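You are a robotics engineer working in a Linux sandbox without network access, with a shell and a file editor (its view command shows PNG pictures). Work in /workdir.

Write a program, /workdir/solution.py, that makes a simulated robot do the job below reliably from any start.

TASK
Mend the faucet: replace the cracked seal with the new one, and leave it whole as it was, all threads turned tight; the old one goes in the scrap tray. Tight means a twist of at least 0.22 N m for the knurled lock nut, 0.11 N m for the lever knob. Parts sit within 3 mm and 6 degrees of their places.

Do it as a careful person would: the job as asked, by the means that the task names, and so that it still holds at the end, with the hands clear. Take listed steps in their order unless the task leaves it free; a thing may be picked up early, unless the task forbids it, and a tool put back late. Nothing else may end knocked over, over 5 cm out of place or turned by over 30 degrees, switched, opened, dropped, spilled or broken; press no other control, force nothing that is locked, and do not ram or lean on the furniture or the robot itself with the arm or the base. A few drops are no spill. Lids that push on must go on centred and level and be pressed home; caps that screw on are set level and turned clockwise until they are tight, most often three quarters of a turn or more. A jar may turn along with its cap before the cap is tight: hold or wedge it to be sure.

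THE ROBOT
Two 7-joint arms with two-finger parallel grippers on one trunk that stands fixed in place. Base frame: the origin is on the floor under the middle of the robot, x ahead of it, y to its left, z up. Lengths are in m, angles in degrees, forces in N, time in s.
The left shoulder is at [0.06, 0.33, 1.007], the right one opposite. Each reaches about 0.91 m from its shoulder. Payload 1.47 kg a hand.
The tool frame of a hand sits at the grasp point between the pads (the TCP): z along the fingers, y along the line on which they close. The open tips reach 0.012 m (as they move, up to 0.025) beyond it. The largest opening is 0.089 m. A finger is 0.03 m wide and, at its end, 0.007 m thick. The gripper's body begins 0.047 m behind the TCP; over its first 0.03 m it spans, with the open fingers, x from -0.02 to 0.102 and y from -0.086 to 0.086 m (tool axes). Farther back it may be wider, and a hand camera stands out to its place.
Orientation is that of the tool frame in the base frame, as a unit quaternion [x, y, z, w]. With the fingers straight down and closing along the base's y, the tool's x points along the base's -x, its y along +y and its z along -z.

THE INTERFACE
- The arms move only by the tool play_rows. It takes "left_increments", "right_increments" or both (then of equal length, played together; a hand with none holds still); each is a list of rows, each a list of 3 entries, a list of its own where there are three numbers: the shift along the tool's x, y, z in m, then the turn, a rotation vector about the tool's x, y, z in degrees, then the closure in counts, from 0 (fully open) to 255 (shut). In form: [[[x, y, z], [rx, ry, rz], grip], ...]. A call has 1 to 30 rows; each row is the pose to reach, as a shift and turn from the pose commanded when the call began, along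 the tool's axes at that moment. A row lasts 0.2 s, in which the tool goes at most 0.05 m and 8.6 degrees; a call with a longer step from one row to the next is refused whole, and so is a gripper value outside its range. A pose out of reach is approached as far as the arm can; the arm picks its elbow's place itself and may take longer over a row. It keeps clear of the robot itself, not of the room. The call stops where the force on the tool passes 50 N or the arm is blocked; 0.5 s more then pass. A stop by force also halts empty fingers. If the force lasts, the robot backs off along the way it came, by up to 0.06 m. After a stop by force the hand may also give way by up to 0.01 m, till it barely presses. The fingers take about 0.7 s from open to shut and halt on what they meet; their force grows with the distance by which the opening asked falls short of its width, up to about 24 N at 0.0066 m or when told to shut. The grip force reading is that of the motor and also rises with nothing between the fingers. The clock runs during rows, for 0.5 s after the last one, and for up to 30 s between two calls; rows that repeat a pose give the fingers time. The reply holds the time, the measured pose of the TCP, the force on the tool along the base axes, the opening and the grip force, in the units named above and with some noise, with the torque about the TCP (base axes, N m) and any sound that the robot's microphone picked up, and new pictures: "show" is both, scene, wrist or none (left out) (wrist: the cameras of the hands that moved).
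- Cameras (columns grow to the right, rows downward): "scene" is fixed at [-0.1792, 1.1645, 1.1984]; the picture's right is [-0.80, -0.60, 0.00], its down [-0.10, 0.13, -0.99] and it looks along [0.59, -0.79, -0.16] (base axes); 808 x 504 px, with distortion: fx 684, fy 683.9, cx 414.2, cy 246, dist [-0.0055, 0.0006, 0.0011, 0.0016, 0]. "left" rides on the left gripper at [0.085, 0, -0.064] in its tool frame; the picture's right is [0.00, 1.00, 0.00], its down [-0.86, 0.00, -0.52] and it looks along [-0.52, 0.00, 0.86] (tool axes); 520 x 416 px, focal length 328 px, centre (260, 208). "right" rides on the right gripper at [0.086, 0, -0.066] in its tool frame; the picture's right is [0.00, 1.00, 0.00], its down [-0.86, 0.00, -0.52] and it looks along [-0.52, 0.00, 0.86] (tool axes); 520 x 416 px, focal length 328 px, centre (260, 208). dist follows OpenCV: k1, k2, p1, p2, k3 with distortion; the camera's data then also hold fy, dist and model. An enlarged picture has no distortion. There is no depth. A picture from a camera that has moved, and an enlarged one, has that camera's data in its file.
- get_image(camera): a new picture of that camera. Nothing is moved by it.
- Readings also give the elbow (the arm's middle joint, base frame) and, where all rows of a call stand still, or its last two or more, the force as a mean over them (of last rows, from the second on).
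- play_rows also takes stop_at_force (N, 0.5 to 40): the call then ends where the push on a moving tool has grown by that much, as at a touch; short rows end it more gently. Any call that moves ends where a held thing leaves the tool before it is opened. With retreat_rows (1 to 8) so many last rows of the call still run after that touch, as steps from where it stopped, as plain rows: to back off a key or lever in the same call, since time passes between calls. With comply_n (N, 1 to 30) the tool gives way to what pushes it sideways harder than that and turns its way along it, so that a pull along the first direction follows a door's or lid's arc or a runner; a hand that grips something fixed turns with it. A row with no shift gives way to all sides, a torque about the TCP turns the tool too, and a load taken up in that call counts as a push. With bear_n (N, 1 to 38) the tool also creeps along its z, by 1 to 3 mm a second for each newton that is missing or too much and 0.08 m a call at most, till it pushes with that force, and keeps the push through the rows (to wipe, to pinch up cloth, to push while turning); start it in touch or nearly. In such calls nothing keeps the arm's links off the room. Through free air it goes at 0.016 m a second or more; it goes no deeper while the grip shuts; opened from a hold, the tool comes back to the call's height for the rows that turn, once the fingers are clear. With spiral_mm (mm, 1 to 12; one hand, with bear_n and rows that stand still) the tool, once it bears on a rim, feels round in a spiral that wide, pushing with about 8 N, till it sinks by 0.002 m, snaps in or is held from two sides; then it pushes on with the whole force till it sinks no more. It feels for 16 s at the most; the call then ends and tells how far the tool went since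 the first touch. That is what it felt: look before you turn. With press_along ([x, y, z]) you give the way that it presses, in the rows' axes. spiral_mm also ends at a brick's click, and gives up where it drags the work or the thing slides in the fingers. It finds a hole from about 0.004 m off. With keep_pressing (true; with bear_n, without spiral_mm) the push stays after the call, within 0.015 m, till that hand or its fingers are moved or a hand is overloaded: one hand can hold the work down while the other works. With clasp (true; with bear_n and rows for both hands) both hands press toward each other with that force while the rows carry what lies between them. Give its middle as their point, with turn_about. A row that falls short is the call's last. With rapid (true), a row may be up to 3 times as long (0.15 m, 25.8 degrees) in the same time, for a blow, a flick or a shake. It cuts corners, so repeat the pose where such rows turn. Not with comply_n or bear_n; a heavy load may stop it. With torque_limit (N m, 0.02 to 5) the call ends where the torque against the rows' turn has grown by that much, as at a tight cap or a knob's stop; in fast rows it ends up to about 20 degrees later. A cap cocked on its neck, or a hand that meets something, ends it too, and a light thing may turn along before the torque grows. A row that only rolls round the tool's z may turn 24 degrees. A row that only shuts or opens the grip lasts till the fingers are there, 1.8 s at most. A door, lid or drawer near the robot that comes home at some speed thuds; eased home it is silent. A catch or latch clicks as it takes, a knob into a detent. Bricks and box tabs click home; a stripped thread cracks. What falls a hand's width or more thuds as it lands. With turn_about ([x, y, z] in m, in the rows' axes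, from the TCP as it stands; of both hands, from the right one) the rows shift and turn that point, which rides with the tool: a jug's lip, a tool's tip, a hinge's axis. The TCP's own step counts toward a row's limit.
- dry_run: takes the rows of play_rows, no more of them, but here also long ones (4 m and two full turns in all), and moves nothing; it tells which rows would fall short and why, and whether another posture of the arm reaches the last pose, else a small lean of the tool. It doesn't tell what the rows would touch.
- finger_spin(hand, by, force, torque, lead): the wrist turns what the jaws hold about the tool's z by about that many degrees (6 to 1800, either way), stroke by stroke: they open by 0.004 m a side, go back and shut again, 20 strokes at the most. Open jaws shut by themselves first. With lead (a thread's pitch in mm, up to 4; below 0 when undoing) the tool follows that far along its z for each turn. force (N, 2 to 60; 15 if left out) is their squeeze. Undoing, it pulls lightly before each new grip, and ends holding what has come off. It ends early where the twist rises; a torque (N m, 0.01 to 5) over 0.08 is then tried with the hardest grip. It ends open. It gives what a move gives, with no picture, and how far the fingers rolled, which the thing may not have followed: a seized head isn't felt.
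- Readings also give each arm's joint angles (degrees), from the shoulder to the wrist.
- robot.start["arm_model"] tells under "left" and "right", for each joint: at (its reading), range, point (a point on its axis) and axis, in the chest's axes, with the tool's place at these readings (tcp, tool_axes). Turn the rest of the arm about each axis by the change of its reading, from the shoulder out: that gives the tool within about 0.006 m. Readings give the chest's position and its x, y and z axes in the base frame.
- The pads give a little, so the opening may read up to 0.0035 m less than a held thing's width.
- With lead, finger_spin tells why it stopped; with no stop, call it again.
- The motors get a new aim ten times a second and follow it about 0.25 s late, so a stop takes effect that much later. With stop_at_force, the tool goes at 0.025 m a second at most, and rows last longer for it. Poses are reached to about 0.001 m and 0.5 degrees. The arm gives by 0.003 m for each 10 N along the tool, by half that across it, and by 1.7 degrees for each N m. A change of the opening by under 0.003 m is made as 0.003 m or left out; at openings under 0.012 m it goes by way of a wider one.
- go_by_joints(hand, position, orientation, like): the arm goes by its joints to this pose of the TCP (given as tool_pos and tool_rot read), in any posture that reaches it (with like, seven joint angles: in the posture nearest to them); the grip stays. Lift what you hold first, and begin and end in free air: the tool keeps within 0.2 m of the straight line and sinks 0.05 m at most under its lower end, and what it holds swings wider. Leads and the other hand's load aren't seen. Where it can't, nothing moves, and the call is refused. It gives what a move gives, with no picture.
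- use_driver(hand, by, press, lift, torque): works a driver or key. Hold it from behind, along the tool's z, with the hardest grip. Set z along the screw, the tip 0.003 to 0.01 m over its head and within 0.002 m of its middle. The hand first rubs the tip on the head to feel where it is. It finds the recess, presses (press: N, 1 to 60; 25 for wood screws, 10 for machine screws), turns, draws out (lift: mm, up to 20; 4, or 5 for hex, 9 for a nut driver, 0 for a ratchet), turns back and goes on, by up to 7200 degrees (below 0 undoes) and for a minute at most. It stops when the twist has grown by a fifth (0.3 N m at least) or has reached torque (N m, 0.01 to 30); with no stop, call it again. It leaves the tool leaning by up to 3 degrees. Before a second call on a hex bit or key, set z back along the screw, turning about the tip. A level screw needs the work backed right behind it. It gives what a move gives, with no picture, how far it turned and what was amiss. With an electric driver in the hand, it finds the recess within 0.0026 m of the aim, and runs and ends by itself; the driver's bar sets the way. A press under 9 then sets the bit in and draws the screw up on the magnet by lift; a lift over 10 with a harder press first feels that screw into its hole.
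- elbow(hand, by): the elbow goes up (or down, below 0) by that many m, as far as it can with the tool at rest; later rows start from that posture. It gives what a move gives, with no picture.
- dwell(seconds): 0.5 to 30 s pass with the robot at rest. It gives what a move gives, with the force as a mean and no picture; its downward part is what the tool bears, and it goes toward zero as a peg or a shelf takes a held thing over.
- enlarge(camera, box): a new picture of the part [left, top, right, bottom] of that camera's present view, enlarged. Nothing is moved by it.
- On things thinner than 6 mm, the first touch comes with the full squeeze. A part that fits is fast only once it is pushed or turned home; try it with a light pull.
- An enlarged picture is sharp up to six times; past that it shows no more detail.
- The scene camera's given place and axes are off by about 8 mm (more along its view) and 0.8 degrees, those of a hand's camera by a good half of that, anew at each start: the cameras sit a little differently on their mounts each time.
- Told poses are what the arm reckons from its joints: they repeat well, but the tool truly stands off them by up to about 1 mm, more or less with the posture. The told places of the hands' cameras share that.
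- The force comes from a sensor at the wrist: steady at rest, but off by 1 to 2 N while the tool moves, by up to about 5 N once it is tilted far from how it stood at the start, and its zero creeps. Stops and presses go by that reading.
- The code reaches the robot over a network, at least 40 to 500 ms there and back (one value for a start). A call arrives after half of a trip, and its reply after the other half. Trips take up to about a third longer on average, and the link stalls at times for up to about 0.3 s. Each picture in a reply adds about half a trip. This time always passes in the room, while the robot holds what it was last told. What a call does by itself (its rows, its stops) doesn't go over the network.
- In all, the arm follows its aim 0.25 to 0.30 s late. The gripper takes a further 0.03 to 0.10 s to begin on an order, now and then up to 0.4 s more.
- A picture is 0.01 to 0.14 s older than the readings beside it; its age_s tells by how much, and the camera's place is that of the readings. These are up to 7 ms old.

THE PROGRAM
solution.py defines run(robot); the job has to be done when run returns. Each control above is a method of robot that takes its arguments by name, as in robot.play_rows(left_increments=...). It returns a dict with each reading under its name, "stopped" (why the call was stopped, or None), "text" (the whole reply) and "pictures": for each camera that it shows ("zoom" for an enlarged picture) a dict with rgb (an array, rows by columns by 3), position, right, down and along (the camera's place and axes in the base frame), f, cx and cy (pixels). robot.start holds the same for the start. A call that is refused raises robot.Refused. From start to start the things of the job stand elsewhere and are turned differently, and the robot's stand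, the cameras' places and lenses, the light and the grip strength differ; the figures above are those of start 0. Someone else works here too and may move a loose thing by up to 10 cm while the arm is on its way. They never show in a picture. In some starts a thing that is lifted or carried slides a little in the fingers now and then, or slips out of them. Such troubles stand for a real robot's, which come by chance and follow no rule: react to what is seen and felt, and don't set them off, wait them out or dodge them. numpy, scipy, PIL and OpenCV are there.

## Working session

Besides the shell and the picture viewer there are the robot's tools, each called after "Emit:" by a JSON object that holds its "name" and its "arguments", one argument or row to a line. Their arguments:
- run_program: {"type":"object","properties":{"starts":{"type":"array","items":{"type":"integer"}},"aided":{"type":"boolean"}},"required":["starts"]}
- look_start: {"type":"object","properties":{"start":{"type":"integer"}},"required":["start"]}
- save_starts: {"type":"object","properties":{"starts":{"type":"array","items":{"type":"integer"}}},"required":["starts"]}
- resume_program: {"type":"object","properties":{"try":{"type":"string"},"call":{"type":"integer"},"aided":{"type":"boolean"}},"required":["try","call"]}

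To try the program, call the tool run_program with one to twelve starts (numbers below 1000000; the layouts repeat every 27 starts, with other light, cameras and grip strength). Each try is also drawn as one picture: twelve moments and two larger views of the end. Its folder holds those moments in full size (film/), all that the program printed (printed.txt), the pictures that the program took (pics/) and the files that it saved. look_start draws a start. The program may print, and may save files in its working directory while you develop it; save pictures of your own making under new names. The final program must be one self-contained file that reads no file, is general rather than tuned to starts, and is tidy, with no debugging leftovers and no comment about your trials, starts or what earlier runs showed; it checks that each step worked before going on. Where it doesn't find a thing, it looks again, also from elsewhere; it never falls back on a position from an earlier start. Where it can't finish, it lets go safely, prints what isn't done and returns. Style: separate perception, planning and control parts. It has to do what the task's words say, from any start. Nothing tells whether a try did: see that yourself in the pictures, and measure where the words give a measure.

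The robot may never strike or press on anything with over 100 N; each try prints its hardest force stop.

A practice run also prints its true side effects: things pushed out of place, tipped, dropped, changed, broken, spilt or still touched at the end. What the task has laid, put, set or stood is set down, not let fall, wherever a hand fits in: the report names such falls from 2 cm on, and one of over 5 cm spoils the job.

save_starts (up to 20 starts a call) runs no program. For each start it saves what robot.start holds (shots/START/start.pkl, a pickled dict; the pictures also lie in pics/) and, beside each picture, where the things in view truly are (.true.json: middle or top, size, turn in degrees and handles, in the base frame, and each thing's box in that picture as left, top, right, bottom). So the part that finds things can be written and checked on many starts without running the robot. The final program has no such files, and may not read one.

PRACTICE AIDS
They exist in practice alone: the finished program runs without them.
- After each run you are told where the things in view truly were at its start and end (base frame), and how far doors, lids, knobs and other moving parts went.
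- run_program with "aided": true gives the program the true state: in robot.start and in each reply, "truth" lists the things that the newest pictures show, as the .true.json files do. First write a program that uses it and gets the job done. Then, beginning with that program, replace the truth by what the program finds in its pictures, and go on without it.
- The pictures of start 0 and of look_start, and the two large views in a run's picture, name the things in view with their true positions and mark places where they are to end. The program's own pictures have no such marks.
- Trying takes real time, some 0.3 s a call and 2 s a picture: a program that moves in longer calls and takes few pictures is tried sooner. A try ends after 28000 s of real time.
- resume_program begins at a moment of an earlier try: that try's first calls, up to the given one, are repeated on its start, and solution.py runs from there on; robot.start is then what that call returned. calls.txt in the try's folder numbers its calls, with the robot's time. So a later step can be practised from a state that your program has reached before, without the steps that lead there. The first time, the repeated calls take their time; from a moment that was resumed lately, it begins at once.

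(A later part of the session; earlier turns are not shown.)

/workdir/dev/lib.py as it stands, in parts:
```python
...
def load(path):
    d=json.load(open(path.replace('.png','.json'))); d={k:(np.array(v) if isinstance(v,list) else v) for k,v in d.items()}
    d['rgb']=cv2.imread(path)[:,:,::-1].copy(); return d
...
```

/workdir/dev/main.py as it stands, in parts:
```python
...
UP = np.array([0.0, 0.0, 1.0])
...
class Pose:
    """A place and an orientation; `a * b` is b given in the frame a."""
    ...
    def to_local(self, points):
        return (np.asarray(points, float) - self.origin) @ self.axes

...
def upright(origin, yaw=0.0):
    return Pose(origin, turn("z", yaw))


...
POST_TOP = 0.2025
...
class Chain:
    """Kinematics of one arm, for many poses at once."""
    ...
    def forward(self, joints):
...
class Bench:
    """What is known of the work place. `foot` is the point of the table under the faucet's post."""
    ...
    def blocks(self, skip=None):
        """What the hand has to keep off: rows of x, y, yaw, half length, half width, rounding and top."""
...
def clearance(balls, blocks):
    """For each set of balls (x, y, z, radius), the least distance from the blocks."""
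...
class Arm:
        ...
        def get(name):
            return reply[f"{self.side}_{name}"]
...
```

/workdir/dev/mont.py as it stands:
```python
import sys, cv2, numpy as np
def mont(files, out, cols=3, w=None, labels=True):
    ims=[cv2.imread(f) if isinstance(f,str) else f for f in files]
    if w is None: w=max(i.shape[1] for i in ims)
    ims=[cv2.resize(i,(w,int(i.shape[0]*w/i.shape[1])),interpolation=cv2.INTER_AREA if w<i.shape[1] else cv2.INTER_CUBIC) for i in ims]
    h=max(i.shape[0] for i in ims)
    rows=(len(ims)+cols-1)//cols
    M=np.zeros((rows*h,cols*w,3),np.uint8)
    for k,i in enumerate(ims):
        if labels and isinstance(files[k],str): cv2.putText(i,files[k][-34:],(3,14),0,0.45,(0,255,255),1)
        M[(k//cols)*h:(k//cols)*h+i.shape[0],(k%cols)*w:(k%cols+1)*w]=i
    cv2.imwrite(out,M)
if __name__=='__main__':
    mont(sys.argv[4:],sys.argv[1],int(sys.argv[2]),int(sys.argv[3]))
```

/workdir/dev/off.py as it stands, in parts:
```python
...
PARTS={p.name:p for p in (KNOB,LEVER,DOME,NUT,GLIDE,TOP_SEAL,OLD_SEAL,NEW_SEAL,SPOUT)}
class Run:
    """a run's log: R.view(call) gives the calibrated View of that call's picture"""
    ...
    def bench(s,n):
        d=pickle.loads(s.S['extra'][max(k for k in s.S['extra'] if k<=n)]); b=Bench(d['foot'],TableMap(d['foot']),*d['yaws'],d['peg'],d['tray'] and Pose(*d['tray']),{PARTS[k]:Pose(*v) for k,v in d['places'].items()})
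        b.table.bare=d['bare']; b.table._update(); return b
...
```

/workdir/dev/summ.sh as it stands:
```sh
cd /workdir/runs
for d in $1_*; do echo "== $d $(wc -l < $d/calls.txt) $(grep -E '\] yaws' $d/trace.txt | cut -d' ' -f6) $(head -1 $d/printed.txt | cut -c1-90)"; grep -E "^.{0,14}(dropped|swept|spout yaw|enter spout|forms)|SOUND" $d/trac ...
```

```bash
cd /workdir/dev; cat src/f_job.py | sed -n 520,990p
```

```text
        for _ in range(3):
            arm.jaws(0.045)
            hand.go((guess * SPOUT_HELD.inverse()).shifted(UP * 0.07))
            fit = fit_yaw(arm.look(), TUBE, guess, 25, bodies)
            trace('spout', fit.pose, fit.score)
            if fit.score < 0.2:
                raise Failure("the spout is not to be seen where it was left")
            guess = fit.pose
            grasp = guess * SPOUT_HELD.inverse()
            arm.move(grasp.shifted(UP * 0.04))
            if not arm.feel(grasp, 5, 0.004) and hand.close_on(SPOUT, guess):
                hand.hold.pose = SPOUT_HELD
                return
        raise Failure("the spout cannot be gripped")

    def remeasure_spout(self):
        """Updates how the spout sits in the jaws, where it swings at the lightest knock. Returns its pose."""
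        hand = self.hand
        if hand.has_dropped():
            raise Slipped("the spout has slipped out of the fingers")
        last = self.arm.pose * hand.hold.pose
        shape, cost = (FREE_SPOUT, 0.02) if last.origin[2] > self.top_over(last) + 0.008 else (SPOUT.shape, 0.06)
        fit = hand.measure(0.006, 7, shape, cost)
        if fit.score < 0.42:
            fit = best_of((fit, hand.measure(0.03, 15, shape, 0.06)))
        if fit.score < 0.2:
            raise Failure("it cannot be made out how the spout sits in the fingers")
        hand.hold.pose = fit.pose
        return self.arm.pose * fit.pose

    def top_over(self, seat):
        """The height at which the post or the peg ends."""
        return self.bench.foot[2] + (POST_TOP if self.bench.is_at_post(seat.origin) else PEG_TOP)

    def lift_spout(self, seat):
        """Draws the held spout off the post or the peg."""
        arm, hand, top = self.arm, self.hand, self.top_over(seat)
        for _ in range(5):
            pose = self.remeasure_spout()
            if pose.origin[2] > top + 0.008:
                return
            level = upright(pose.origin, pose.yaw)
            if pose.lean > 2.5:
                arm.feel(hand.hold.tool_at(level), 6, 0.002)
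            arm.feel_along(UP * (top + 0.016 - pose.origin[2]), 12, 0.004)
        raise Failure("the spout does not come off")

    def enter_spout(self, seat):
        """Carries the held spout over the post or the peg, and lowers it until its bore is on the close fit there."""
        arm, hand = self.arm, self.hand
        entry = self.bench.foot[2] + (SHOULDER - 0.001 if self.bench.is_at_post(seat.origin) else PEG_TOP - 0.002)
        leaning = seat.nudged(swivel(0.5 * np.cross(heading(seat.yaw), UP)))

        def tool_for(z, offset):
            return hand.hold.tool_at(Pose(at_height(seat.origin + turn("z", seat.yaw) @ offset, z), leaning.axes))

        hand.go(hand.hold.tool_at(Pose(at_height(seat.origin, self.top_over(seat) + 0.02), seat.axes)))
        for offset in search_pattern(0.0007) * 2:
            z = self.remeasure_spout().origin[2]
            if z > entry + 0.008:
                arm.move(tool_for(z + 0.002, offset))
                arm.feel(tool_for(entry + 0.004, offset), 3, 0.004)
                if self.remeasure_spout().origin[2] > entry + 0.008:
                    continue
            arm.move(tool_for(entry + 0.003, offset))
            arm.feel(tool_for(entry - 0.012, offset), 3.5, 0.001)
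            z = (arm.pose * hand.hold.pose).origin[2]
            trace('enter spout', z - entry, offset * 1000, arm.force)
            if z < entry - 0.006 or hand.has_dropped():
                return
            arm.rise_to(arm.aim.origin[2] + entry + 0.004 - z)
        raise Failure("the spout does not go on")

    def seat_spout(self, seat):
        """Pushes the entered spout down; where it sticks, eases the side load and lifts its tube a little."""
        arm, hand = self.arm, self.hand
        arm.rest()
        free = arm.force
        for _ in range(6):
            hub = arm.aim * hand.hold.pose
            arm.feel_along(UP * (seat.origin[2] - 0.002 - hub.origin[2]), 7, 0.0025)
            hub = arm.pose * hand.hold.pose
            trace('seat spout', hub.origin[2] - seat.origin[2], arm.force - free)
            if hub.origin[2] < seat.origin[2] + 0.002 or hand.has_dropped():
                return
            ease = 0.00025 * (arm.force - free) * [1, 1, 0] + UP * 0.001
            tube_up = swivel(0.7 * np.cross(heading(seat.yaw), UP), hub.to_world([0, 0, 0.02]) - arm.aim.origin)
            arm.play([arm.aim.nudged(tube_up).shifted(ease)] * 2)

    def spout_height(self, seat):
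        """How far over its seat the spout with its top seal is seen from over its tube, or None."""
        above = seat * SPOUT_HELD.inverse()
        self.hand.go(Pose(at_height(above.origin, max(above.origin[2] + 0.07, self.arm.aim.origin[2])), above.axes))
        view = self.arm.look_at(seat.origin + UP * 0.075, 0.06)
        bodies = [(POST, Pose(self.bench.foot))]
        fit = fit_shape(view, SPOUT.shape, seat.shifted(UP * 0.034), [slide(UP * 0.038), *level_slides(0.001)], bodies,
                        accept=lambda pose: has_colour(view, SPOUT, pose, bodies))
        trace('spout height', (fit.pose.origin - seat.origin) * 1000, fit.score)
        return fit.pose.origin[2] - seat.origin[2] if fit.score > 0.2 else None

    def settle_top_seal(self):
        """Where the top seal has caught on the post's shoulder, centres it from two sides so that it slides down."""
        arm, bench = self.arm, self.bench
        for side in (45, -45, 45, -45):
            yaw = self.outward + wrap(bench.spout_yaw + side - self.outward, 180)
            height = self.height_on_post(TOP_SEAL, yaw)
            if height is not None and height < 0.004:
                return
            arm.jaws(0.066)
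            arm.feel(grip_pose(GLIDE, bench.seat(GLIDE).origin, yaw), 4, 0.005)
            arm.jaws(0)
            arm.jaws(0.066)
        self.over_post()

    def move_spout(self, source, target):
        """Moves the spout from one seat to the other; it is taken again where it slides back or sticks."""
        arm, hand, bench = self.arm, self.hand, self.bench
        seat, height = source, 0.0
        for _ in range(7):
            self.grip_spout(seat.shifted(UP * height))
            with suppress(Slipped):
                if seat is source:
                    self.lift_spout(source)
                    self.enter_spout(target)
                self.seat_spout(target)
            hand.release(0.045)
            seat = bench.places[SPOUT] = min(source, target, key=lambda one: span(one.origin, hand.left_at.origin))
            arm.rise_to(arm.aim.origin[2] + 0.05)
            height = self.spout_height(seat)
            if (height is None or height > 0.004) and bench.is_at_post(seat.origin):
                self.settle_top_seal()
                height = self.spout_height(seat)
            if need(height, "the spout with its top seal is not to be seen") < 0.004 and seat is target:
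                return
        raise Failure("the spout does not go down to its seat")

    def park_spout(self):
        arm, bench = self.arm, self.bench
        seat = need(self.planner.peg_pose(), "the spout cannot be set on its peg")
        for rise in (0.07, 0.12, 0.17):
            self.hand.go((seat * SPOUT_HELD.inverse()).shifted(UP * rise))
            fit = fit_shape(arm.look_at(bench.peg + UP * 0.05, 0.055), PEG, upright(bench.peg, bench.yaw),
                            level_slides(0.02), contrast=0.06)
            trace('peg', fit.pose, fit.score)
            if fit.score > 0.2:
                bench.peg = fit.pose.origin
                self.move_spout(bench.seat(SPOUT), upright(bench.peg + UP * PEG_FOOT, seat.yaw))
                return
        raise Failure("the peg is not to be seen")

    def return_spout(self):
        seat = self.bench.on_post(SPOUT.seat, self.bench.spout_yaw + DRAG)
        self.hand.go((seat * SPOUT_HELD.inverse()).shifted(UP * 0.095))
        self.move_spout(self.bench.places[SPOUT], upright(self.sight_post() + UP * SPOUT.seat, seat.yaw))
        self.settle_top_seal()

    def spout_error(self):
        """By how much the spout is turned from how it was found."""
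        bench = self.bench
        self.stand_back()
        fit = fit_yaw(self.arm.look(), TUBE, bench.seat(SPOUT), 40)
        trace('spout yaw', fit.pose.yaw, fit.score)
        if fit.score < 0.2:
            raise Failure("the spout is not to be seen")
        return wrap(fit.pose.yaw - bench.spout_yaw)

    def swivel_spout(self, wanted):
        """Swivels the loose spout until it is turned by `wanted` from how it was found."""
        arm, bench = self.arm, self.bench
        held = tool_pose(tube_point(0.11), 180, 22).inverse()
        for _ in range(3):
            error = self.spout_error()
            if abs(error - wanted) < 0.7:
                return
            angles = np.linspace(error, wanted + 0.3 * np.sign(wanted - error), 3 + int(abs(error - wanted)))
            grasps = [bench.on_post(SPOUT.seat, bench.spout_yaw + angle) * held.inverse() for angle in angles]
            arm.jaws(0.045)
            self.hand.go(grasps[0].shifted(UP * 0.04))
            if not arm.feel(grasps[0], 5, 0.004):
                arm.jaws(0)
                arm.play(grasps[1:], stop_at_force=8)
            arm.jaws(0.045)
            arm.rise_to(arm.aim.origin[2] + 0.07)

    # ---- the seals

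    def steep_approach(self, yaw):
        """Brings the steeply tilted, open hand over the post. Returns where the post stands for it."""
        above = grip_pose(OLD_SEAL, self.bench.foot + UP * 0.2, yaw, STEEP).shifted(UP * 0.03)
        self.hand.go(tool_pose(above.origin, yaw, 30))
        self.arm.move(above)
        self.arm.move(above.shifted(-UP * 0.07))
        return self.sight_post()

    def cock_on_shoulder(self, push):
        """Lets the held ring, which is around the thread, hang aslant on the post's shoulder."""
        arm = self.arm
        arm.feel_along(push * 0.007, 2.5, 0.001)
        trace('side', arm.pose.origin, arm.stop_reason[:20])
        arm.feel_along(-UP * 0.012, 2, 0.001)
        trace('shoulder', arm.pose.origin, arm.stop_reason[:20])
        self.hand.release(0.062)

    def lift_old_seal(self, yaw):
        """Lifts the cracked seal off the post, with a new grip on the way. Returns whether the jaws got hold of it."""
        arm, hand, forward = self.arm, self.hand, heading(yaw)
        arm.jaws(0.062)
        foot = self.steep_approach(yaw)
        seat = Pose(foot + UP * OLD_SEAL.seat)
        grasp = grip_pose(OLD_SEAL, seat.origin, yaw, STEEP, lift=-0.002)
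        arm.move(grasp.shifted(UP * 0.02))
        arm.feel(grasp, 4, 0.002)
        trace('at old seal', (arm.pose.origin - grasp.origin) * 1000, arm.joints)
        if hand.close_on(OLD_SEAL, seat):
            arm.feel_along(UP * 0.081, 10, 0.005)
            self.cock_on_shoulder(-forward)
        else:
            arm.jaws(0.062)
        cocked, axes = foot - 0.0015 * forward + UP * (SHOULDER - 0.003), tool_axes(yaw, 42)
        arm.feel(Pose(cocked - axes @ [0.003, 0, 0.003], axes), 8, 0.004)
        if not hand.close_on(OLD_SEAL, Pose(cocked)):
            arm.jaws(0.062)
            self.leave_post(yaw)
            return False
        arm.feel_along(0.002 * forward + UP * 0.012, 10, 0.002)
        arm.move(arm.aim.shifted(UP * 0.1), step=0.015)
        trace('old seal up', arm.width)
        hand.hold = Hold(OLD_SEAL, Pose([0.003, 0, 0.016], tool_axes(0, 25).T), max(arm.width, 0.02))
        return True

    def lay_in_tray(self):
        """Lays the held seal in the scrap tray. Returns whether it has stayed in the jaws until then."""
        arm, hand, bench = self.arm, self.hand, self.bench
        unmoved = False
        for _ in range(5):
            if hand.has_dropped():
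                break
            goal = need(self.planner.over_tray(hand.hold), "the scrap tray is out of reach")
            hand.go(goal.shifted(UP * 0.13))
            if unmoved or shows_tray(arm.look(), bench.tray):
                arm.move(goal.shifted(UP * 0.04))
                arm.feel(goal.shifted(-UP * 0.012), 2, 0.003)
                trace('in tray', (arm.pose.origin - goal.origin) * 1000, arm.width)
                break
            before = bench.tray
            unmoved = span(hand.find_tray().origin, before.origin) < 0.005
        else:
            raise Failure("the scrap tray does not stay where it is seen")
        laid = not hand.has_dropped()
        hand.release(0.056)
        arm.rise_to(arm.aim.origin[2] + 0.08)
        return laid

    def scrap_old_seal(self):
        arm, hand, bench = self.arm, self.hand, self.bench
        yaw = need(self.planner.steep_yaw(), "the hand cannot get at the cracked seal")
        hand.find_tray()
        for _ in range(6):
            held = hand.take(OLD_SEAL) if OLD_SEAL in bench.places else self.lift_old_seal(yaw)
            laid = held and self.lay_in_tray()
            floor = bench.tray.shifted(UP * TRAY_FLOOR)
            if laid and find_lying(arm.look_at(floor.origin, 0.07), OLD_SEAL, floor, 0.028):
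                return
            pose = hand.find(OLD_SEAL, hand.left_at.origin if held else bench.foot)
            if bench.is_in_tray(pose.origin) if pose else laid:
                return
        raise Failure("the cracked seal cannot be brought to the scrap tray")

    def leave_post(self, yaw):
        """Takes the steeply tilted hand up and away from the post."""
        self.arm.rise_to(self.clear + 0.03)
        self.arm.move(tool_pose(self.arm.aim.origin + UP * 0.01, yaw, 30))

    def hang_new_seal(self, yaw):
        """Fetches the new seal and hangs it on the post's shoulder, where it can be gripped from the side."""
        if self.hand.fetch(NEW_SEAL, upright(at_height(self.bench.foot, self.clear + 0.004), yaw)):
            self.arm.feel(self.hand.hold.tool_at(self.bench.on_post(SHOULDER + 0.004, yaw)), 3, 0.004)
            trace('new seal at thread', self.arm.pose.origin, self.arm.width, self.arm.stop_reason[:20])
            self.cock_on_shoulder(heading(yaw))
        else:
            self.steep_approach(yaw)

    def lower_new_seal(self, foot, yaw):
        """Takes the seal where it hangs, if it does, and carries it down the post."""
        arm, hand = self.arm, self.hand
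        seat = Pose(foot + UP * NEW_SEAL.seat)
        seated = grip_pose(NEW_SEAL, seat.origin, yaw, STEEP, lift=-0.001)
        entry = seated.shifted(UP * (SHOULDER + 0.004 - NEW_SEAL.seat))
        middle, axes = seated.to_local(seat.origin + UP * 0.0045), tool_axes(yaw, 48)
        arm.feel(Pose(foot + 0.0015 * heading(yaw) + UP * (SHOULDER - 0.003) - axes @ middle, axes), 8, 0.004)
        if not hand.close_on(NEW_SEAL, seat):
            arm.jaws(0.062)
            arm.move(entry.shifted(UP * 0.012))
            return
        arm.feel_along(UP * 0.006, 5, 0.002)
        arm.feel(entry, 6, 0.002)
        arm.rest()
        free = arm.force
        for offset in search_pattern(0.0008, 1):
            arm.feel(entry.shifted(offset), 4, 0.001)
            arm.feel(entry.shifted(offset - UP * 0.016), 9, 0.001)
            trace('new seal in', offset * 1000, (arm.pose.origin - entry.origin) * 1000, arm.force - free)
            if arm.pose.origin[2] < entry.origin[2] - 0.012:
                break
            arm.rise_to(entry.origin[2])
        for _ in range(5):
            arm.play([arm.aim.shifted(0.0003 * (arm.force - free) * [1, 1, 0])] * 2)
            arm.feel_along(UP * (seated.origin[2] - arm.aim.origin[2]), 7, 0.003)
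            trace('new seal down', (arm.pose.origin - seated.origin) * 1000, arm.force - free)
            if arm.pose.origin[2] < seated.origin[2] + 0.005:
                break
        hand.release(0.062)
        arm.rise_to(arm.aim.origin[2] + 0.017)

    def press_seal_home(self, foot, yaw):
        """Presses on the seal from above with half open jaws. Returns how far over its seat it is felt."""
        arm = self.arm
        on_top = grip_pose(NEW_SEAL, foot + UP * NEW_SEAL.seat, yaw, STEEP, lift=NEW_SEAL.shape.height)
        arm.move(Pose(at_height(on_top.origin, arm.aim.origin[2]), on_top.axes))
        arm.jaws(0.044)
        arm.feel(on_top.shifted(-UP * 0.012), 10, 0.003)
        height = arm.pose.origin[2] - on_top.origin[2]
        trace('pressed', height * 1000, arm.force, arm.stop_reason[:20])
        arm.rise_to(arm.aim.origin[2] + 0.006)
        arm.jaws(0.062)
        return height

    def fit_new_seal(self):
        yaw = need(self.planner.steep_yaw(), "the hand cannot get at the seal's seat")
        self.arm.jaws(0.062)
        foot, height = self.steep_approach(yaw), -np.inf
        for _ in range(5):
            if height < 0:
                self.leave_post(yaw)
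                self.hang_new_seal(yaw)
            self.lower_new_seal(foot, yaw)
            height = self.press_seal_home(foot, yaw)
            if abs(height) < 0.004:
                self.leave_post(yaw)
                return
        raise Failure("the new seal does not go down to its seat")

    # ---- building up

    def lower_onto_post(self, part, yaw, rest):
        """Lowers the held part until it is `rest` over its seat, feeling round where it catches."""
        arm, hand = self.arm, self.hand
        seat = self.bench.seat(part).origin
        for offset in search_pattern(0.0007):
            goal = hand.hold.tool_at(upright(seat + offset, yaw))
            arm.move(Pose(at_height(goal.origin, arm.aim.origin[2]), goal.axes))
            arm.feel(goal.shifted(-UP * 0.003), 4, 0.0025)
            if rest + 0.002 < arm.pose.origin[2] - goal.origin[2] < part.catch - 0.002:
                arm.feel_along(-UP * (arm.pose.origin[2] - goal.origin[2] + 0.002), 10, 0.002)
            height = arm.pose.origin[2] - goal.origin[2]
            trace('lowered', part.name, offset * 1000, height * 1000, arm.force)
            if hand.has_dropped():
                return False
            if height < rest + 0.002:
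                return True
            arm.rise_to(arm.aim.origin[2] + 0.003)
        return False

    def start_thread(self, part):
        """Turns the held part half a turn under a light push. Returns whether its thread has then taken."""
        self.arm.roll(170, -part.pitch / 2 - 0.001)
        trace('started', self.arm.force, self.arm.torque)
        return not self.comes_free()

    def bears_twist(self, part):
        """Whether the part holds out against well over its twist; the pads may first slide to its flats."""
        arm, hand, seat = self.arm, self.hand, self.bench.seat(part)
        arm.move(grip_pose(part, seat.origin, self.outward + 30))
        arm.rest()
        zero, twists = arm.torque[2], [0.0]
        if not hand.close_on(part, seat):
            arm.jaws(part.width + 0.013)
            return False
        while len(twists) < 55 and twists[-1] < 1.4 * part.twist:
            arm.roll(0.6)
            moving = arm.torque[2]
            arm.rest()
            twists.append(min(moving, arm.torque[2]) - zero)
        trace('twists', np.round(twists, 2))
        hand.release()
        return twists[-1] >= 1.4 * part.twist

    def screw_down(self, part, height):
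        """Screws on the part, which is `height` over its seat. Returns whether it gets tight."""
        arm, seat, tight = self.arm, self.bench.seat(part), False
        for _ in range(8):
            arm.jaws(part.width + 0.013)
            arm.roll(wrap(tool_angles(arm.aim.axes)[0] - self.outward) - 30, step=20, free=True)
            arm.move(grip_pose(part, seat.origin + UP * height, self.outward + 30))
            if tight and self.bears_twist(part):
                return True
            rolled = arm.spin(720, part.pitch, 1.4 * part.twist)
            height, tight = max(0.0, height - rolled / 360 * part.pitch), bool(arm.stop_reason)
            trace('spin', rolled, height * 1000, arm.pose.origin, arm.joints[6], arm.stop_reason)
            if "on nothing" in arm.stop_reason:
                break
        return False

    def fasten(self, part, yaw, height):
        """Screws down the part if it has a thread. Returns whether it is then in place."""
        if part.pitch and not self.screw_down(part, height):
            return False
        self.bench.places[part] = self.bench.seat(part)
        return not self.stands_proud(part, yaw if part is LEVER else self.outward)

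    def put_back(self, part):
        arm, hand, bench = self.arm, self.hand, self.bench
        yaw = bench.lever_yaw if part is LEVER else self.outward + 30 * bool(part.pitch)
        for _ in range(5):
            near = bench.foot
            if hand.fetch(part, upright(at_height(bench.foot, self.clear), yaw)):
                if self.lower_onto_post(part, yaw, TURNS * part.pitch) and (not part.pitch or self.start_thread(part)):
                    hand.release()
                    if self.fasten(part, yaw, (TURNS - 0.5) * part.pitch):
                        return
                else:
                    arm.rise_to(self.clear + 0.03)
                    hand.set_down()
                    near = hand.left_at.origin
            self.lay_aside(part, near)
        raise Failure(f"the {part.name} does not go on")

    def reach_for_nut(self, yaw):
        self.arm.jaws(NUT.width + 0.013)
        self.over_post(yaw)
        self.arm.feel(grip_pose(NUT, self.bench.seat(NUT).origin, yaw), 8, 0.004)

    def lock_spout(self):
        """Puts back the lock nut so that it locks the spout turned as it was found."""
        self.swivel_spout(DRAG)
        self.put_back(NUT)
        for _ in range(2):
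            if abs(self.spout_error()) < 1.6:
                return
            self.reach_for_nut(self.outward - 90)
            if not self.hand.close_on(NUT, self.bench.seat(NUT)):
                raise Failure("the lock nut cannot be gripped")
            self.arm.roll(-180, NUT.pitch / 2)
            self.hand.release()
            self.over_post()
            self.swivel_spout(DRAG / 2)
            self.reach_for_nut(self.outward)
            if not self.fasten(NUT, self.outward, NUT.pitch / 2):
                raise Failure("the lock nut does not get tight")


def run(robot):
    repair, steps = None, [("all of the repair",)]
    try:
        repair = Repair(*Survey(robot).run())
        steps = repair.steps()
        while steps:
            _, step, *arguments = steps[0]
            trace('=====', steps[0][0])
            step(*arguments)
            steps.pop(0)
        print("The faucet is mended.")
    except (Failure, robot.Refused) as trouble:
        print(f"Stopped: {trouble}. Not done: " + "; ".join(step[0] for step in steps) + ".")
        if repair:
            with suppress(Failure, robot.Refused):
                repair.hand.let_go()
```

```bash
cd /workdir/dev; bash summ.sh 051; tail -25 /workdir/runs/051_start110/trace.txt | cut -c1-250
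```

```text
== 051_start108 824 110.2 The faucet is mended.
e-4 e-11 e-12 yaw 110.1; yaw 111.1; yaw 109; f:lever f:lever 
== 051_start109 726 110 The faucet is mended.
e-13 e-12 yaw 110; yaw 111.1; yaw 110.1; 
== 051_start110 378 155 Stopped: the arm was stopped on its way (stopped in row 5 (left hand): the arm was blocked
e-11 
== 051_start111 759 154.7 The faucet is mended.
e-13 e-2 e-12 f:ring f:ring yaw 156.1; yaw 154.7; 
== 051_start112 733 109.9 The faucet is mended.
e-12 e-11 yaw 110.4; yaw 109; f:lever f:lever 
== 051_start113 758 110.1 The faucet is mended.
e-12 e-1 e-12 yaw 110.2; yaw 111.7; yaw 110.3; 
== 051_start114 773 110.1 The faucet is mended.
e-13 e-12 yaw 110.7; yaw 110.2; THUD 
  [599 1163s] dropped dome cover <[0.5179 0.2478 0.9612] yaw -40.2 lean 0.6>
f:cover f:cover 
  [633 1222s] swept [ 0.0017 0.4546 -0.6046] 0.049 [ -29.1 42.9 25. 96.9 69.2 31.8 -119. ]
f:cover f:cover 
== 051_start115 715 110 The faucet is mended.
e-4 e-12 e-12 yaw 109.8; yaw 110.9; yaw 110.6; 
== 051_start116 717 109.9 The faucet is mended.
e-12 e-12 yaw 110.7; yaw 109.7; 
== 051_start92 724 110.4 The faucet is mended.
e-11 e-12 yaw 111.9; THUD 
  [514 889s] dropped knurled lock nut <[0.5332 0.4574 0.893 ] yaw 15.1 lean 0.3>
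f:lock f:lock yaw 110.9; f:lever f:lever 
== 051_start93 730 109.7 The faucet is mended.
e-11 e-11 yaw 109.8; yaw 110.2; yaw 109.9; 
== 051_start94 847 154.8 The faucet is mended.
THUD 
  [299 559s] dropped glide ring <[0.5079 0.4817 0.8303] yaw 18.9 lean 0.3>
f:ring f:ring e-13 
  [451 814s] dropped new seal <[0.6444 0.2328 0.9599] yaw 45.5 lean 0.1>
e-12 yaw 156.6; yaw 155.7; 
  [596 1055s] dropped knurled lock nut <[0.6987 0.4802 0.8688] yaw 13.3 lean 0.4>
f:lock f:lock f:lock f:lock yaw 154.7; 
[325 621s] held swivel spout [ 0.0413 -0.0003  0.0776] change [-0.0059  0.     -0.0016] [ 0.  0. -0.] 0.6796 world <[0.6042 0.3356 0.8104] yaw -135.1 lean 0.6>
[327 627s] enter spout -0.01111 [0. 0. 0.] [-0.3 -0.2 -2.8]
[329 633s] seat spout -0.0002464 [-1.5  0.3  3.1]
[333 638s] at [0.5546 0.2859 0.8738] [45.1 25.9 -0.1] [ 36.8   6.  -26.5 132.3 -36.3  32.5  85.2]
      TRUE swivel spout [0.546 0.276 0.802] yaw 46.0 tilt 1
      TRUE blue top seal [0.604 0.336 0.807] yaw 26.0 tilt 1
[334 638s] spout height [-0.1835  0.1501  0.1237] 0.5839
[334 638s] ===== put the cracked seal in the scrap tray
[342 655s] at [0.7931 0.0377 0.9819] [-71.8  45.3   0.4] [  6.   54.1  15.5  49.5  30.9  55.7 -72.4]
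[343 655s] tray (112.71306610107422, 113.56980895996094) <[ 0.8264 -0.0564  0.74  ] yaw 44.9 lean 0.0> 0.6448
[348 666s] elbow [ 70.2  21.9 -52.4 101.5 -11.3  50.3  67.3]
[350 668s] at [0.6345 0.1558 0.994 ] [39.  30.2 -0.1] [ 63.1  18.8 -43.3 101.8 -17.7  50.7  71.7]
[353 672s] post [0.6526 0.6139 0.    ] 0.5774
[356 678s] at old seal [ 0.2327 -0.0501  0.2709] [ 76.6  47.9 -51.7 112.7 -60.3  32.6 132.2]
[357 680s] grip cracked seal 0.0511 27.7 [-0.2  0.2  0.3]
[359 687s] side [0.6328 0.1542 0.9107] stopped in row 8 (le
[360 689s] shoulder [0.6332 0.154  0.9057] stopped in row 8 (le
[363 695s] grip cracked seal 0.0511 28 [ 1.8 -1.8  2.3]
[366 701s] old seal up 0.0256
[366 701s] elbow [ 63.1  17.4 -40.4 106.2 -37.4  47.   87.6]
[367 702s] elbow [ 63.1  17.3 -40.4 106.2 -37.4  47.   87.6]
[372 712s] at [ 0.8172 -0.0477  0.8894] [-41.6  40.1  -0.2] [ 17.4  65.3  16.6  47.1  -1.6  30.6 -21.1]
      TRUE cracked seal [ 0.821 -0.052  0.875] yaw -130.0 tilt 14
      STOP[374] stopped in row 5 (left hand): the arm was blocked; the commanded pose is now the measured one
      STOP[375] stopped in row 3 (left hand): the arm was blocked; the commanded pose is now the measured one
```

```bash
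cd /workdir/dev; cat > t_link.py <<'E'
from off import *
R=Run('051_start110'); st=R.log[0][2]
chest=Pose(st['chest position'],np.array(st['chest axes']).T); ch=Chain(st['arm_model']['left'],chest)
b=R.bench(370); print(b.foot, b.tray.origin)
for n in range(340,378):
    l=R.log[n]
    if 'left_joint angles' not in l[2]: continue
    j=np.array([l[2]['left_joint angles']],float)
    tcp,ax,pts,dirs=ch.forward(j)
    if n in(372,373,374,375,376):
        print(n,l[0],j,l[2]['left_tool_pos'],l[2]['left_force'],l[2]['stopped'],l[2]['left_elbow']); print(pts[0].round(3)); print(dirs[0].round(2))
        top=b.foot+UP*POST_TOP
        for i in range(2,7):
            a,c=pts[0][i],(pts[0][i+1] if i<6 else tcp[0])
            s=np.linspace(0,1,50)[:,None]; d=np.linalg.norm(a+s*(c-a)-top,axis=1); print('  seg',i,round(d.min(),4),round(s[d.argmin(),0],2), round(np.linalg.norm(c-a),3))
print(st['arm_model']['left'])
E
python3 t_link.py; ls /workdir/runs/051_start110 /workdir/runs/051_start110/film; tail -12 /workdir/runs/051_start110/calls.txt | cut -c1-200
```

```text
[0.6428 0.1625 0.74  ] [ 0.8263 -0.0548  0.74  ]
372 play_rows [[ 17.4  65.3  16.6  47.1  -1.6  30.6 -21.1]] [0.8172, -0.0477, 0.8894] [0.3, 0.1, 0.7] None [0.3299, 0.2299, 1.084]
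[[0.06  0.33  1.007]
 [0.06  0.33  1.007]
 [0.314 0.25  1.129]
 [0.33  0.23  1.084]
 [0.64  0.073 1.032]
 [0.64  0.073 1.032]
 [0.745 0.016 1.004]]
[[ 0.    0.   -1.  ]
 [ 0.3   0.95  0.  ]
 [-0.87  0.27 -0.42]
 [ 0.4   0.88 -0.26]
 [-0.81  0.47  0.35]
 [ 0.41  0.88 -0.23]
 [-0.48  0.43  0.77]]
  seg 2 0.3499 1.0 0.053
  seg 3 0.1245 0.94 0.351
  seg 4 0.1268 0.51 0.0
  seg 5 0.1268 0.0 0.123
  seg 6 0.189 0.0 0.15
374 play_rows [[ 18.2  74.   16.7  44.6  -1.9  24.3 -23.1]] [0.8173, -0.0515, 0.8082] [0.4, -0.1, 0.3] stopped in row 5 (left hand): the arm was blocked; the commanded pose is now the measured one [0.336, 0.2229, 1.0391]
[[0.06  0.33  1.007]
 [0.06  0.33  1.007]
 [0.328 0.242 1.088]
 [0.336 0.223 1.039]
 [0.638 0.068 0.951]
 [0.638 0.068 0.951]
 [0.745 0.013 0.922]]
[[ 0.    0.   -1.  ]
 [ 0.31  0.95  0.  ]
 [-0.91  0.3  -0.28]
 [ 0.37  0.89 -0.28]
 [-0.76  0.46  0.45]
 [ 0.39  0.89 -0.25]
 [-0.48  0.43  0.76]]
  seg 2 0.3273 1.0 0.053
  seg 3 0.0882 0.9 0.351
  seg 4 0.0953 0.0 0.0
  seg 5 0.0953 0.0 0.123
  seg 6 0.1824 0.0 0.15
375 play_rows [[ 18.4  74.5  16.7  44.   -1.9  24.2 -23. ]] [0.8172, -0.0526, 0.8056] [0.4, 0.2, 0.4] stopped in row 3 (left hand): the arm was blocked; the commanded pose is now the measured one [0.3361, 0.222, 1.0369]
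[[0.06  0.33  1.007]
 [0.06  0.33  1.007]
 [0.328 0.241 1.085]
 [0.336 0.222 1.037]
 [0.638 0.066 0.949]
 [0.638 0.066 0.949]
 [0.745 0.011 0.921]]
[[ 0.    0.   -1.  ]
 [ 0.32  0.95  0.  ]
 [-0.91  0.3  -0.27]
 [ 0.38  0.88 -0.28]
 [-0.76  0.46  0.45]
 [ 0.39  0.89 -0.25]
 [-0.49  0.43  0.76]]
  seg 2 0.3264 1.0 0.053
  seg 3 0.089 0.9 0.351
  seg 4 0.0964 0.76 0.0
  seg 5 0.0964 0.0 0.123
  seg 6 0.1837 0.0 0.15
376 play_rows [[ 18.4  74.5  16.7  43.9  -1.9  24.3 -23. ]] [0.8174, -0.0524, 0.8062] [0.0, 0.0, 0.7] None [0.3361, 0.222, 1.0369]
[[0.06  0.33  1.007]
 [0.06  0.33  1.007]
 [0.328 0.241 1.085]
 [0.336 0.222 1.037]
 [0.638 0.066 0.949]
 [0.638 0.066 0.949]
 [0.745 0.011 0.921]]
[[ 0.    0.   -1.  ]
 [ 0.32  0.95  0.  ]
 [-0.91  0.3  -0.27]
 [ 0.38  0.88 -0.28]
 [-0.76  0.46  0.45]
 [ 0.39  0.89 -0.25]
 [-0.49  0.43  0.76]]
  seg 2 0.3264 1.0 0.053
  seg 3 0.089 0.9 0.351
  seg 4 0.0964 0.0 0.0
  seg 5 0.0964 0.0 0.123
  seg 6 0.1837 0.0 0.15
{'at': [74.63, -36.1, -27.72, 100.7, -17.1, 111.35, -134.69], 'range': [[-175.0, 175.0], [-116.0, 118.0], [-175.0, 175.0], [-3.0, 181.0], [-175.0, 175.0], [-95.0, 178.0], [-175.0, 175.0]], 'point': [[0.06, 0.33, 0.0], [0.06, 0.33, 0.0], [0.0142, 0.4965, 0.2367], [0.0477, 0.4667, 0.2641], [0.2697, 0.2751, 0.4573], [0.2697, 0.2751, 0.4573], [0.3231, 0.2212, 0.3602]], 'axis': [[0.0, 0.0, -1.0], [0.9642, 0.2651, 0.0], [0.1562, -0.5682, -0.8079], [0.754, 0.597, -0.2741], [-0.656, 0.662, -0.3625], [0.7103, 0.7039, 0.0], [0.0012, -0.0012, 1.0]], 'slides': [False, False, False, False, False, False, False], 'tcp': [0.3229, 0.2214, 0.2104], 'tool_axes': [[-1.0, -0.0009, 0.0012], [-0.0009, 1.0, 0.0012], [-0.0012, 0.0012, -1.0]]}
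/workdir/runs/051_start110:
calls.txt
film
film.png
log.pkl
pics
printed.txt
solution.py
trace.txt

/workdir/runs/051_start110/film:
00_0s.png
01_27s.png
02_70s.png
03_93s.png
04_133s.png
05_170s.png
06_240s.png
07_299s.png
08_417s.png
09_517s.png
10_675s.png
11_727s.png
367 702.1 s elbow
368 703.1 s elbow
369 707.4 s play_rows
370 708.7 s play_rows
371 710.9 s play_rows
372 712.2 s play_rows
373 712.4 s get_image
374 714.4 s play_rows
375 715.6 s play_rows
376 716.9 s play_rows
377 723.7 s play_rows
378 726.8 s play_rows
```

```bash
cd /workdir/dev; cat harness.py; cat > t_link2.py <<'E'
from off import *
import os
out=[]
for d in sorted(glob.glob('/workdir/runs/0[45][0189]_start*')):
    if not os.path.exists(d+'/log.pkl') or d.split('/')[-1][:3] in('040','041'): continue
    S=pickle.load(open(d+'/log.pkl','rb')); log=S['log']; st=log[0][2]
    if not S['extra']: continue
    R=Run.__new__(Run); R.S=S
    chest=Pose(st['chest position'],np.array(st['chest axes']).T); ch=Chain(st['arm_model']['left'],chest)
    keys=sorted(S['extra']); rows=[]
    for k,k2 in zip(keys,keys[1:]+[len(log)]):
        dd=pickle.loads(S['extra'][k]); b=Bench(dd['foot'],None,*dd['yaws'],dd['peg'],dd['tray'] and Pose(*dd['tray']),{PARTS[q]:Pose(*v) for q,v in dd['places'].items()})
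        ns=[n for n in range(k,k2) if 'left_joint angles' in log[n][2]]
        if not ns: continue
        J=np.array([log[n][2]['left_joint angles'] for n in ns],float); tcp,ax,pts,dirs=ch.forward(J)
        w=pts[:,5]; f=dirs[:,4]; s=dirs[:,5]
        def cl(P): return clearance(np.pad(P,((0,0),(0,0),(0,1))),b.blocks())
        fore=cl(np.stack([w+f*t for t in (0,.05,.1,.15,.2,.25,.3)],1))
        plus=cl(np.stack([w+f*t+.05*s for t in (0,.05)],1)); minus=cl(np.stack([w+f*t-.05*s for t in (0,.05)],1))
        tab=np.min([w[:,2],(w+.05*s)[:,2],(w-.05*s)[:,2]],0)-.74
        rows+= [(n,a,p,m,t) for n,a,p,m,t in zip(ns,fore,plus,minus,tab)]
    rows=np.array(rows)
    print(d.split('/')[-1],int(d.split('start')[-1])%27,*[f'{nm} {rows[:,i].min():.3f}@{int(rows[rows[:,i].argmin(),0])}' for i,nm in ((1,'fore'),(2,'plus'),(3,'minus'),(4,'table'))])
E
python3 t_link2.py
```

```text
# ---------------- dev harness ----------------
import pickle as _pickle, traceback as _tb, time as _time
np.set_printoptions(precision=4,suppress=True,linewidth=200,legacy='1.25')
_S={'n':0,'t':0,'seen':{},'log':[],'extra':{}}
def _fmt(x):
    if isinstance(x,Pose): return f'<{x.origin.round(4)} yaw {x.yaw:.1f} lean {x.lean:.1f}>'
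    if isinstance(x,(float,np.floating)): return f'{x:.4g}'
    return str(x)
_F=open('trace.txt','w',buffering=1)
def _p(*a): print(*a,file=_F)
def _save():
    b,a=_R[0].bench,_R[0].arm
    _S['extra'][_S['n']]=_pickle.dumps(dict(step=_S['step'],side=a.side,grip=a.grip,mount=(a.camera.mount.origin,a.camera.mount.axes),wood=a.camera.wood,foot=b.foot,bare=b.table.bare,
        yaws=(b.yaw,b.lever_yaw,b.spout_yaw),peg=b.peg,tray=b.tray and (b.tray.origin,b.tray.axes),places={k.name:(v.origin,v.axes) for k,v in b.places.items()}))
    _pickle.dump(_S,open('log.pkl','wb'))
_R=[]; _steps=Repair.steps
def _st(s): _R[:]=[s]; return _steps(s)
Repair.steps=_st
def trace(*a):
    if a[0] is None: return
    if a[0]=='=====': _S['step']=a[1]; _save()
    _p(f"[{_S['n']} {_S['t']:.0f}s]",*[_fmt(x) for x in a])
class _Rec:
    def __init__(s,r): s._r=r; s.start=r.start; s.Refused=r.Refused; s._note('start',{},r.start)
    def _note(s,name,k,r):
        _S['t']=r.get('t',_S['t'])
        _S['log'].append((name,k,{a:({c:{x:y for x,y in p.items() if x!='rgb'} for c,p in b.items()} if a=='pictures' else b) for a,b in r.items() if a!='text' or name=='finger_spin'}))
        for t in r.get('truth') or []:
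            if t['name']=='scrap tray' and 'top' in t or not any(w in t['name'] for w in ('seal','spout','glide','dome','lever','nut','tray','leaflet')): continue
            v=np.array([*t.get('centre',t.get('top')),t.get('yaw',0)/1000*(t['name'] in('swivel spout','faucet lever')),t.get('tilt',0)/1000]); o=_S['seen'].get(t['name'])
            if r.get('pictures') and (o is None or np.abs(v-o).max()>.0005):
                _S['seen'][t['name']]=v; _p(f"      TRUE {t['name']} {v[:3]} yaw {t.get('yaw')} tilt {t.get('tilt')}")
        if r.get('stopped') and 'changed by as much' not in r['stopped'] and 'touch' not in r['stopped']: _p(f"      STOP[{_S['n']}] {r['stopped'][:150]}")
        if 'heard' in r.get('text',''): _p('      SOUND',[l for l in r['text'].split('\n') if 'heard' in l])
    def __getattr__(s,name):
        f=getattr(s._r,name)
        def call(**k):
            r=f(**k); _S['n']+=1; s._note(name,k,r); return r
        return call
_run=run
def run(robot):
    t0=_time.time()
    try: _run(_Rec(robot))
    except Exception: print(_tb.format_exc()[-700:]); _p(_tb.format_exc())
    _pickle.dump(_S,open('log.pkl','wb')); print('calls',_S['n'],'pics',sum(bool(l[2].get('pictures')) for l in _S['log']),'sim',_S['t'],'real',round(_time.time()-t0),'cpu',round(_time.process_time()))
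048_start10 10 fore 0.093@264 plus 0.123@264 minus 0.079@572 table 0.189@435
048_start11 11 fore 0.087@814 plus 0.112@814 minus 0.081@850 table 0.214@385
048_start34 7 fore 0.093@541 plus 0.127@541 minus 0.079@541 table 0.195@428
048_start35 8 fore 0.090@156 plus 0.106@467 minus 0.080@804 table 0.210@585
048_start36 9 fore 0.087@605 plus 0.089@155 minus 0.081@605 table 0.211@435
048_start37 10 fore 0.090@167 plus 0.119@167 minus 0.083@167 table 0.189@355
048_start38 11 fore 0.085@618 plus 0.109@618 minus 0.081@618 table 0.213@359
048_start39 12 fore 0.092@683 plus 0.054@400 minus 0.081@683 table 0.202@358
048_start40 13 fore 0.130@129 plus 0.105@630 minus 0.090@129 table 0.191@420
048_start54 0 fore 0.088@671 plus 0.100@332 minus 0.081@671 table 0.215@354
048_start55 1 fore 0.087@523 plus 0.114@409 minus 0.079@523 table 0.209@366
048_start56 2 fore 0.112@381 plus 0.069@382 minus 0.105@541 table 0.163@382
049_start37 10 fore 0.092@176 plus 0.121@386 minus 0.079@597 table 0.194@719
049_start55 1 fore 0.087@558 plus 0.114@272 minus 0.080@558 table 0.210@377
049_start57 3 fore 0.057@383 plus 0.035@383 minus 0.102@383 table 0.212@459
049_start58 4 fore 0.089@156 plus 0.066@431 minus 0.081@728 table 0.217@470
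049_start59 5 fore 0.088@577 plus 0.117@577 minus 0.079@577 table 0.178@449
049_start60 6 fore 0.089@154 plus 0.108@412 minus 0.081@661 table 0.211@369
049_start61 7 fore 0.091@554 plus 0.123@554 minus 0.079@583 table 0.185@447
049_start62 8 fore 0.087@845 plus 0.110@415 minus 0.081@845 table 0.191@469
049_start63 9 fore 0.084@176 plus 0.102@755 minus 0.079@725 table 0.197@495
049_start64 10 fore 0.088@173 plus 0.114@173 minus 0.079@692 table 0.199@368
049_start65 11 fore 0.090@152 plus 0.111@152 minus 0.081@667 table 0.215@367
049_start66 12 fore 0.096@162 plus 0.055@418 minus 0.081@674 table 0.198@374
050_start67 13 fore 0.074@376 plus 0.025@376 minus 0.083@130 table 0.191@377
050_start81 0 fore 0.088@671 plus 0.101@350 minus 0.082@671 table 0.213@369
050_start82 1 fore 0.085@571 plus 0.112@571 minus 0.079@571 table 0.193@450
050_start83 2 fore 0.112@362 plus 0.084@362 minus 0.132@294 table 0.170@405
050_start84 3 fore 0.054@370 plus 0.036@370 minus 0.098@370 table 0.214@353
050_start85 4 fore 0.054@475 plus 0.065@414 minus 0.037@475 table 0.166@529
050_start86 5 fore 0.088@552 plus 0.118@552 minus 0.079@552 table 0.201@413
050_start87 6 fore 0.091@148 plus 0.115@398 minus 0.081@626 table 0.199@422
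050_start88 7 fore 0.096@551 plus 0.131@551 minus 0.079@551 table 0.186@368
050_start89 8 fore 0.089@150 plus 0.112@150 minus 0.081@648 table 0.213@469
050_start90 9 fore 0.060@757 plus 0.048@794 minus 0.080@716 table 0.179@809
050_start91 10 fore 0.092@187 plus 0.122@382 minus 0.080@670 table 0.207@363
051_start108 0 fore 0.088@156 plus 0.100@355 minus 0.082@682 table 0.202@445
051_start109 1 fore 0.085@551 plus 0.113@551 minus 0.078@551 table 0.210@367
051_start110 2 fore 0.071@374 plus 0.024@375 minus 0.091@298 table 0.196@375
051_start111 3 fore 0.058@369 plus 0.035@369 minus 0.102@369 table 0.211@352
051_start112 4 fore 0.091@147 plus 0.109@397 minus 0.085@147 table 0.212@454
051_start113 5 fore 0.087@537 plus 0.118@537 minus 0.078@537 table 0.177@424
051_start114 6 fore 0.068@632 plus 0.043@632 minus 0.079@496 table 0.186@643
051_start115 7 fore 0.091@545 plus 0.123@545 minus 0.079@545 table 0.182@441
051_start116 8 fore 0.089@158 plus 0.104@405 minus 0.081@641 table 0.213@362
051_start92 11 fore 0.090@140 plus 0.114@141 minus 0.085@140 table 0.211@343
051_start93 12 fore 0.091@153 plus 0.056@408 minus 0.082@658 table 0.192@360
051_start94 13 fore 0.076@386 plus 0.026@386 minus 0.084@133 table 0.195@386
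```

```bash
cd /workdir/dev; cat > t_lay.py <<'E'
from off import *
import os
seen={}
for d in sorted(glob.glob('/workdir/runs/0[45][0189]_start*')):
    if not os.path.exists(d+'/log.pkl') or d.split('/')[-1][:3] in('040','041'): continue
    S=pickle.load(open(d+'/log.pkl','rb')); log=S['log']; st=log[0][2]
    if not S['extra']: continue
    dd=pickle.loads(S['extra'][min(S['extra'])]); f=upright(dd['foot'],dd['yaws'][0])
    lay=int(d.split('start')[-1])%27
    seal=dd['places'].get('new seal')
    seen.setdefault(lay,[]).append((d.split('/')[-1],dd['foot'][:2].round(3),round(dd['yaws'][0]),'tray',dd['tray'] and dd['tray'][0][:2].round(3),dd['tray'] and f.to_local(dd['tray'][0])[:2].round(2),'seal',seal and seal[0][:2].round(3),seal and f.to_local(seal[0])[:2].round(2),st['chest position']))
for k in sorted(seen): print(k,*seen[k][-1])
print(st['arm_model']['right'])
E
python3 t_lay.py
```

```text
0 051_start108 [0.67 0.26] -90 tray [0.69  0.076] [0.18 0.02] seal [0.517 0.151] [ 0.11 -0.15] [-0.0001, 0.0001, 1.0069]
1 051_start109 [0.67  0.161] -90 tray [ 0.645 -0.122] [ 0.28 -0.03] seal [ 0.626 -0.003] [ 0.16 -0.04] [0.0002, -0.0, 1.007]
2 051_start110 [0.643 0.163] -45 tray [ 0.826 -0.055] [ 0.28 -0.02] seal [0.627 0.016] [ 0.09 -0.11] [0.0001, -0.0001, 1.0069]
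3 051_start111 [0.644 0.092] -45 tray [ 0.766 -0.037] [ 0.18 -0.  ] seal [ 0.676 -0.148] [ 0.19 -0.15] [-0.0, -0.0001, 1.0071]
4 051_start112 [0.67 0.21] -90 tray [0.558 0.016] [ 0.19 -0.11] seal [ 0.732 -0.007] [0.22 0.06] [-0.0, -0.0, 1.007]
5 051_start113 [0.67 0.11] -90 tray [ 0.645 -0.175] [ 0.28 -0.03] seal [0.49  0.139] [-0.03 -0.18] [0.0001, 0.0001, 1.0069]
6 051_start114 [0.67  0.159] -90 tray [ 0.614 -0.071] [ 0.23 -0.06] seal [0.603 0.047] [ 0.11 -0.07] [0.0001, 0.0001, 1.0069]
7 051_start115 [0.67 0.06] -90 tray [ 0.645 -0.223] [ 0.28 -0.03] seal [0.608 0.194] [-0.13 -0.06] [0.0001, 0.0001, 1.007]
8 051_start116 [0.67 0.16] -90 tray [ 0.593 -0.008] [ 0.17 -0.08] seal [ 0.708 -0.048] [0.21 0.04] [0.0, 0.0001, 1.007]
9 050_start90 [0.669 0.26 ] -90 tray [ 0.642 -0.025] [ 0.28 -0.03] seal [0.568 0.148] [ 0.11 -0.1 ] [0.0001, 0.0, 1.0071]
10 050_start91 [0.67  0.109] -90 tray [ 0.691 -0.058] [0.17 0.02] seal [0.486 0.03 ] [ 0.08 -0.18] [-0.0, -0.0, 1.0069]
11 051_start92 [0.669 0.21 ] -90 tray [0.578 0.004] [ 0.21 -0.09] seal [0.654 0.323] [-0.11 -0.01] [-0.0001, -0.0001, 1.007]
12 051_start93 [0.67 0.11] -90 tray [ 0.574 -0.08 ] [ 0.19 -0.09] seal [ 0.727 -0.045] [0.15 0.06] [-0.0, 0.0, 1.0069]
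13 051_start94 [0.644 0.233] -46 tray [0.829 0.016] [ 0.28 -0.02] seal [0.581 0.131] [ 0.03 -0.12] [0.0003, 0.0001, 1.007]
{'at': [43.27, -7.7, 4.9, 81.0, 0.69, 106.66, -131.63], 'range': [[-175.0, 175.0], [-116.0, 118.0], [-175.0, 175.0], [-3.0, 181.0], [-175.0, 175.0], [-95.0, 178.0], [-175.0, 175.0]], 'point': [[0.06, -0.33, 0.0], [0.06, -0.33, 0.0], [0.0314, -0.3569, 0.2904], [0.0661, -0.3181, 0.2974], [0.2688, -0.089, 0.4699], [0.2688, -0.089, 0.4699], [0.3193, -0.0323, 0.3729]], 'axis': [[0.0, 0.0, 1.0], [-0.6854, 0.7281, 0.0], [-0.0976, -0.0919, 0.991], [-0.7446, 0.6674, -0.0115], [0.637, 0.7155, 0.2869], [-0.7469, 0.6649, 0.0002], [0.0, 0.0002, -1.0]], 'slides': [False, False, False, False, False, False, False], 'tcp': [0.3193, -0.0322, 0.2231], 'tool_axes': [[-1.0, 0.0007, 0.0], [0.0007, 1.0, 0.0002], [0.0, 0.0002, -1.0]]}
```

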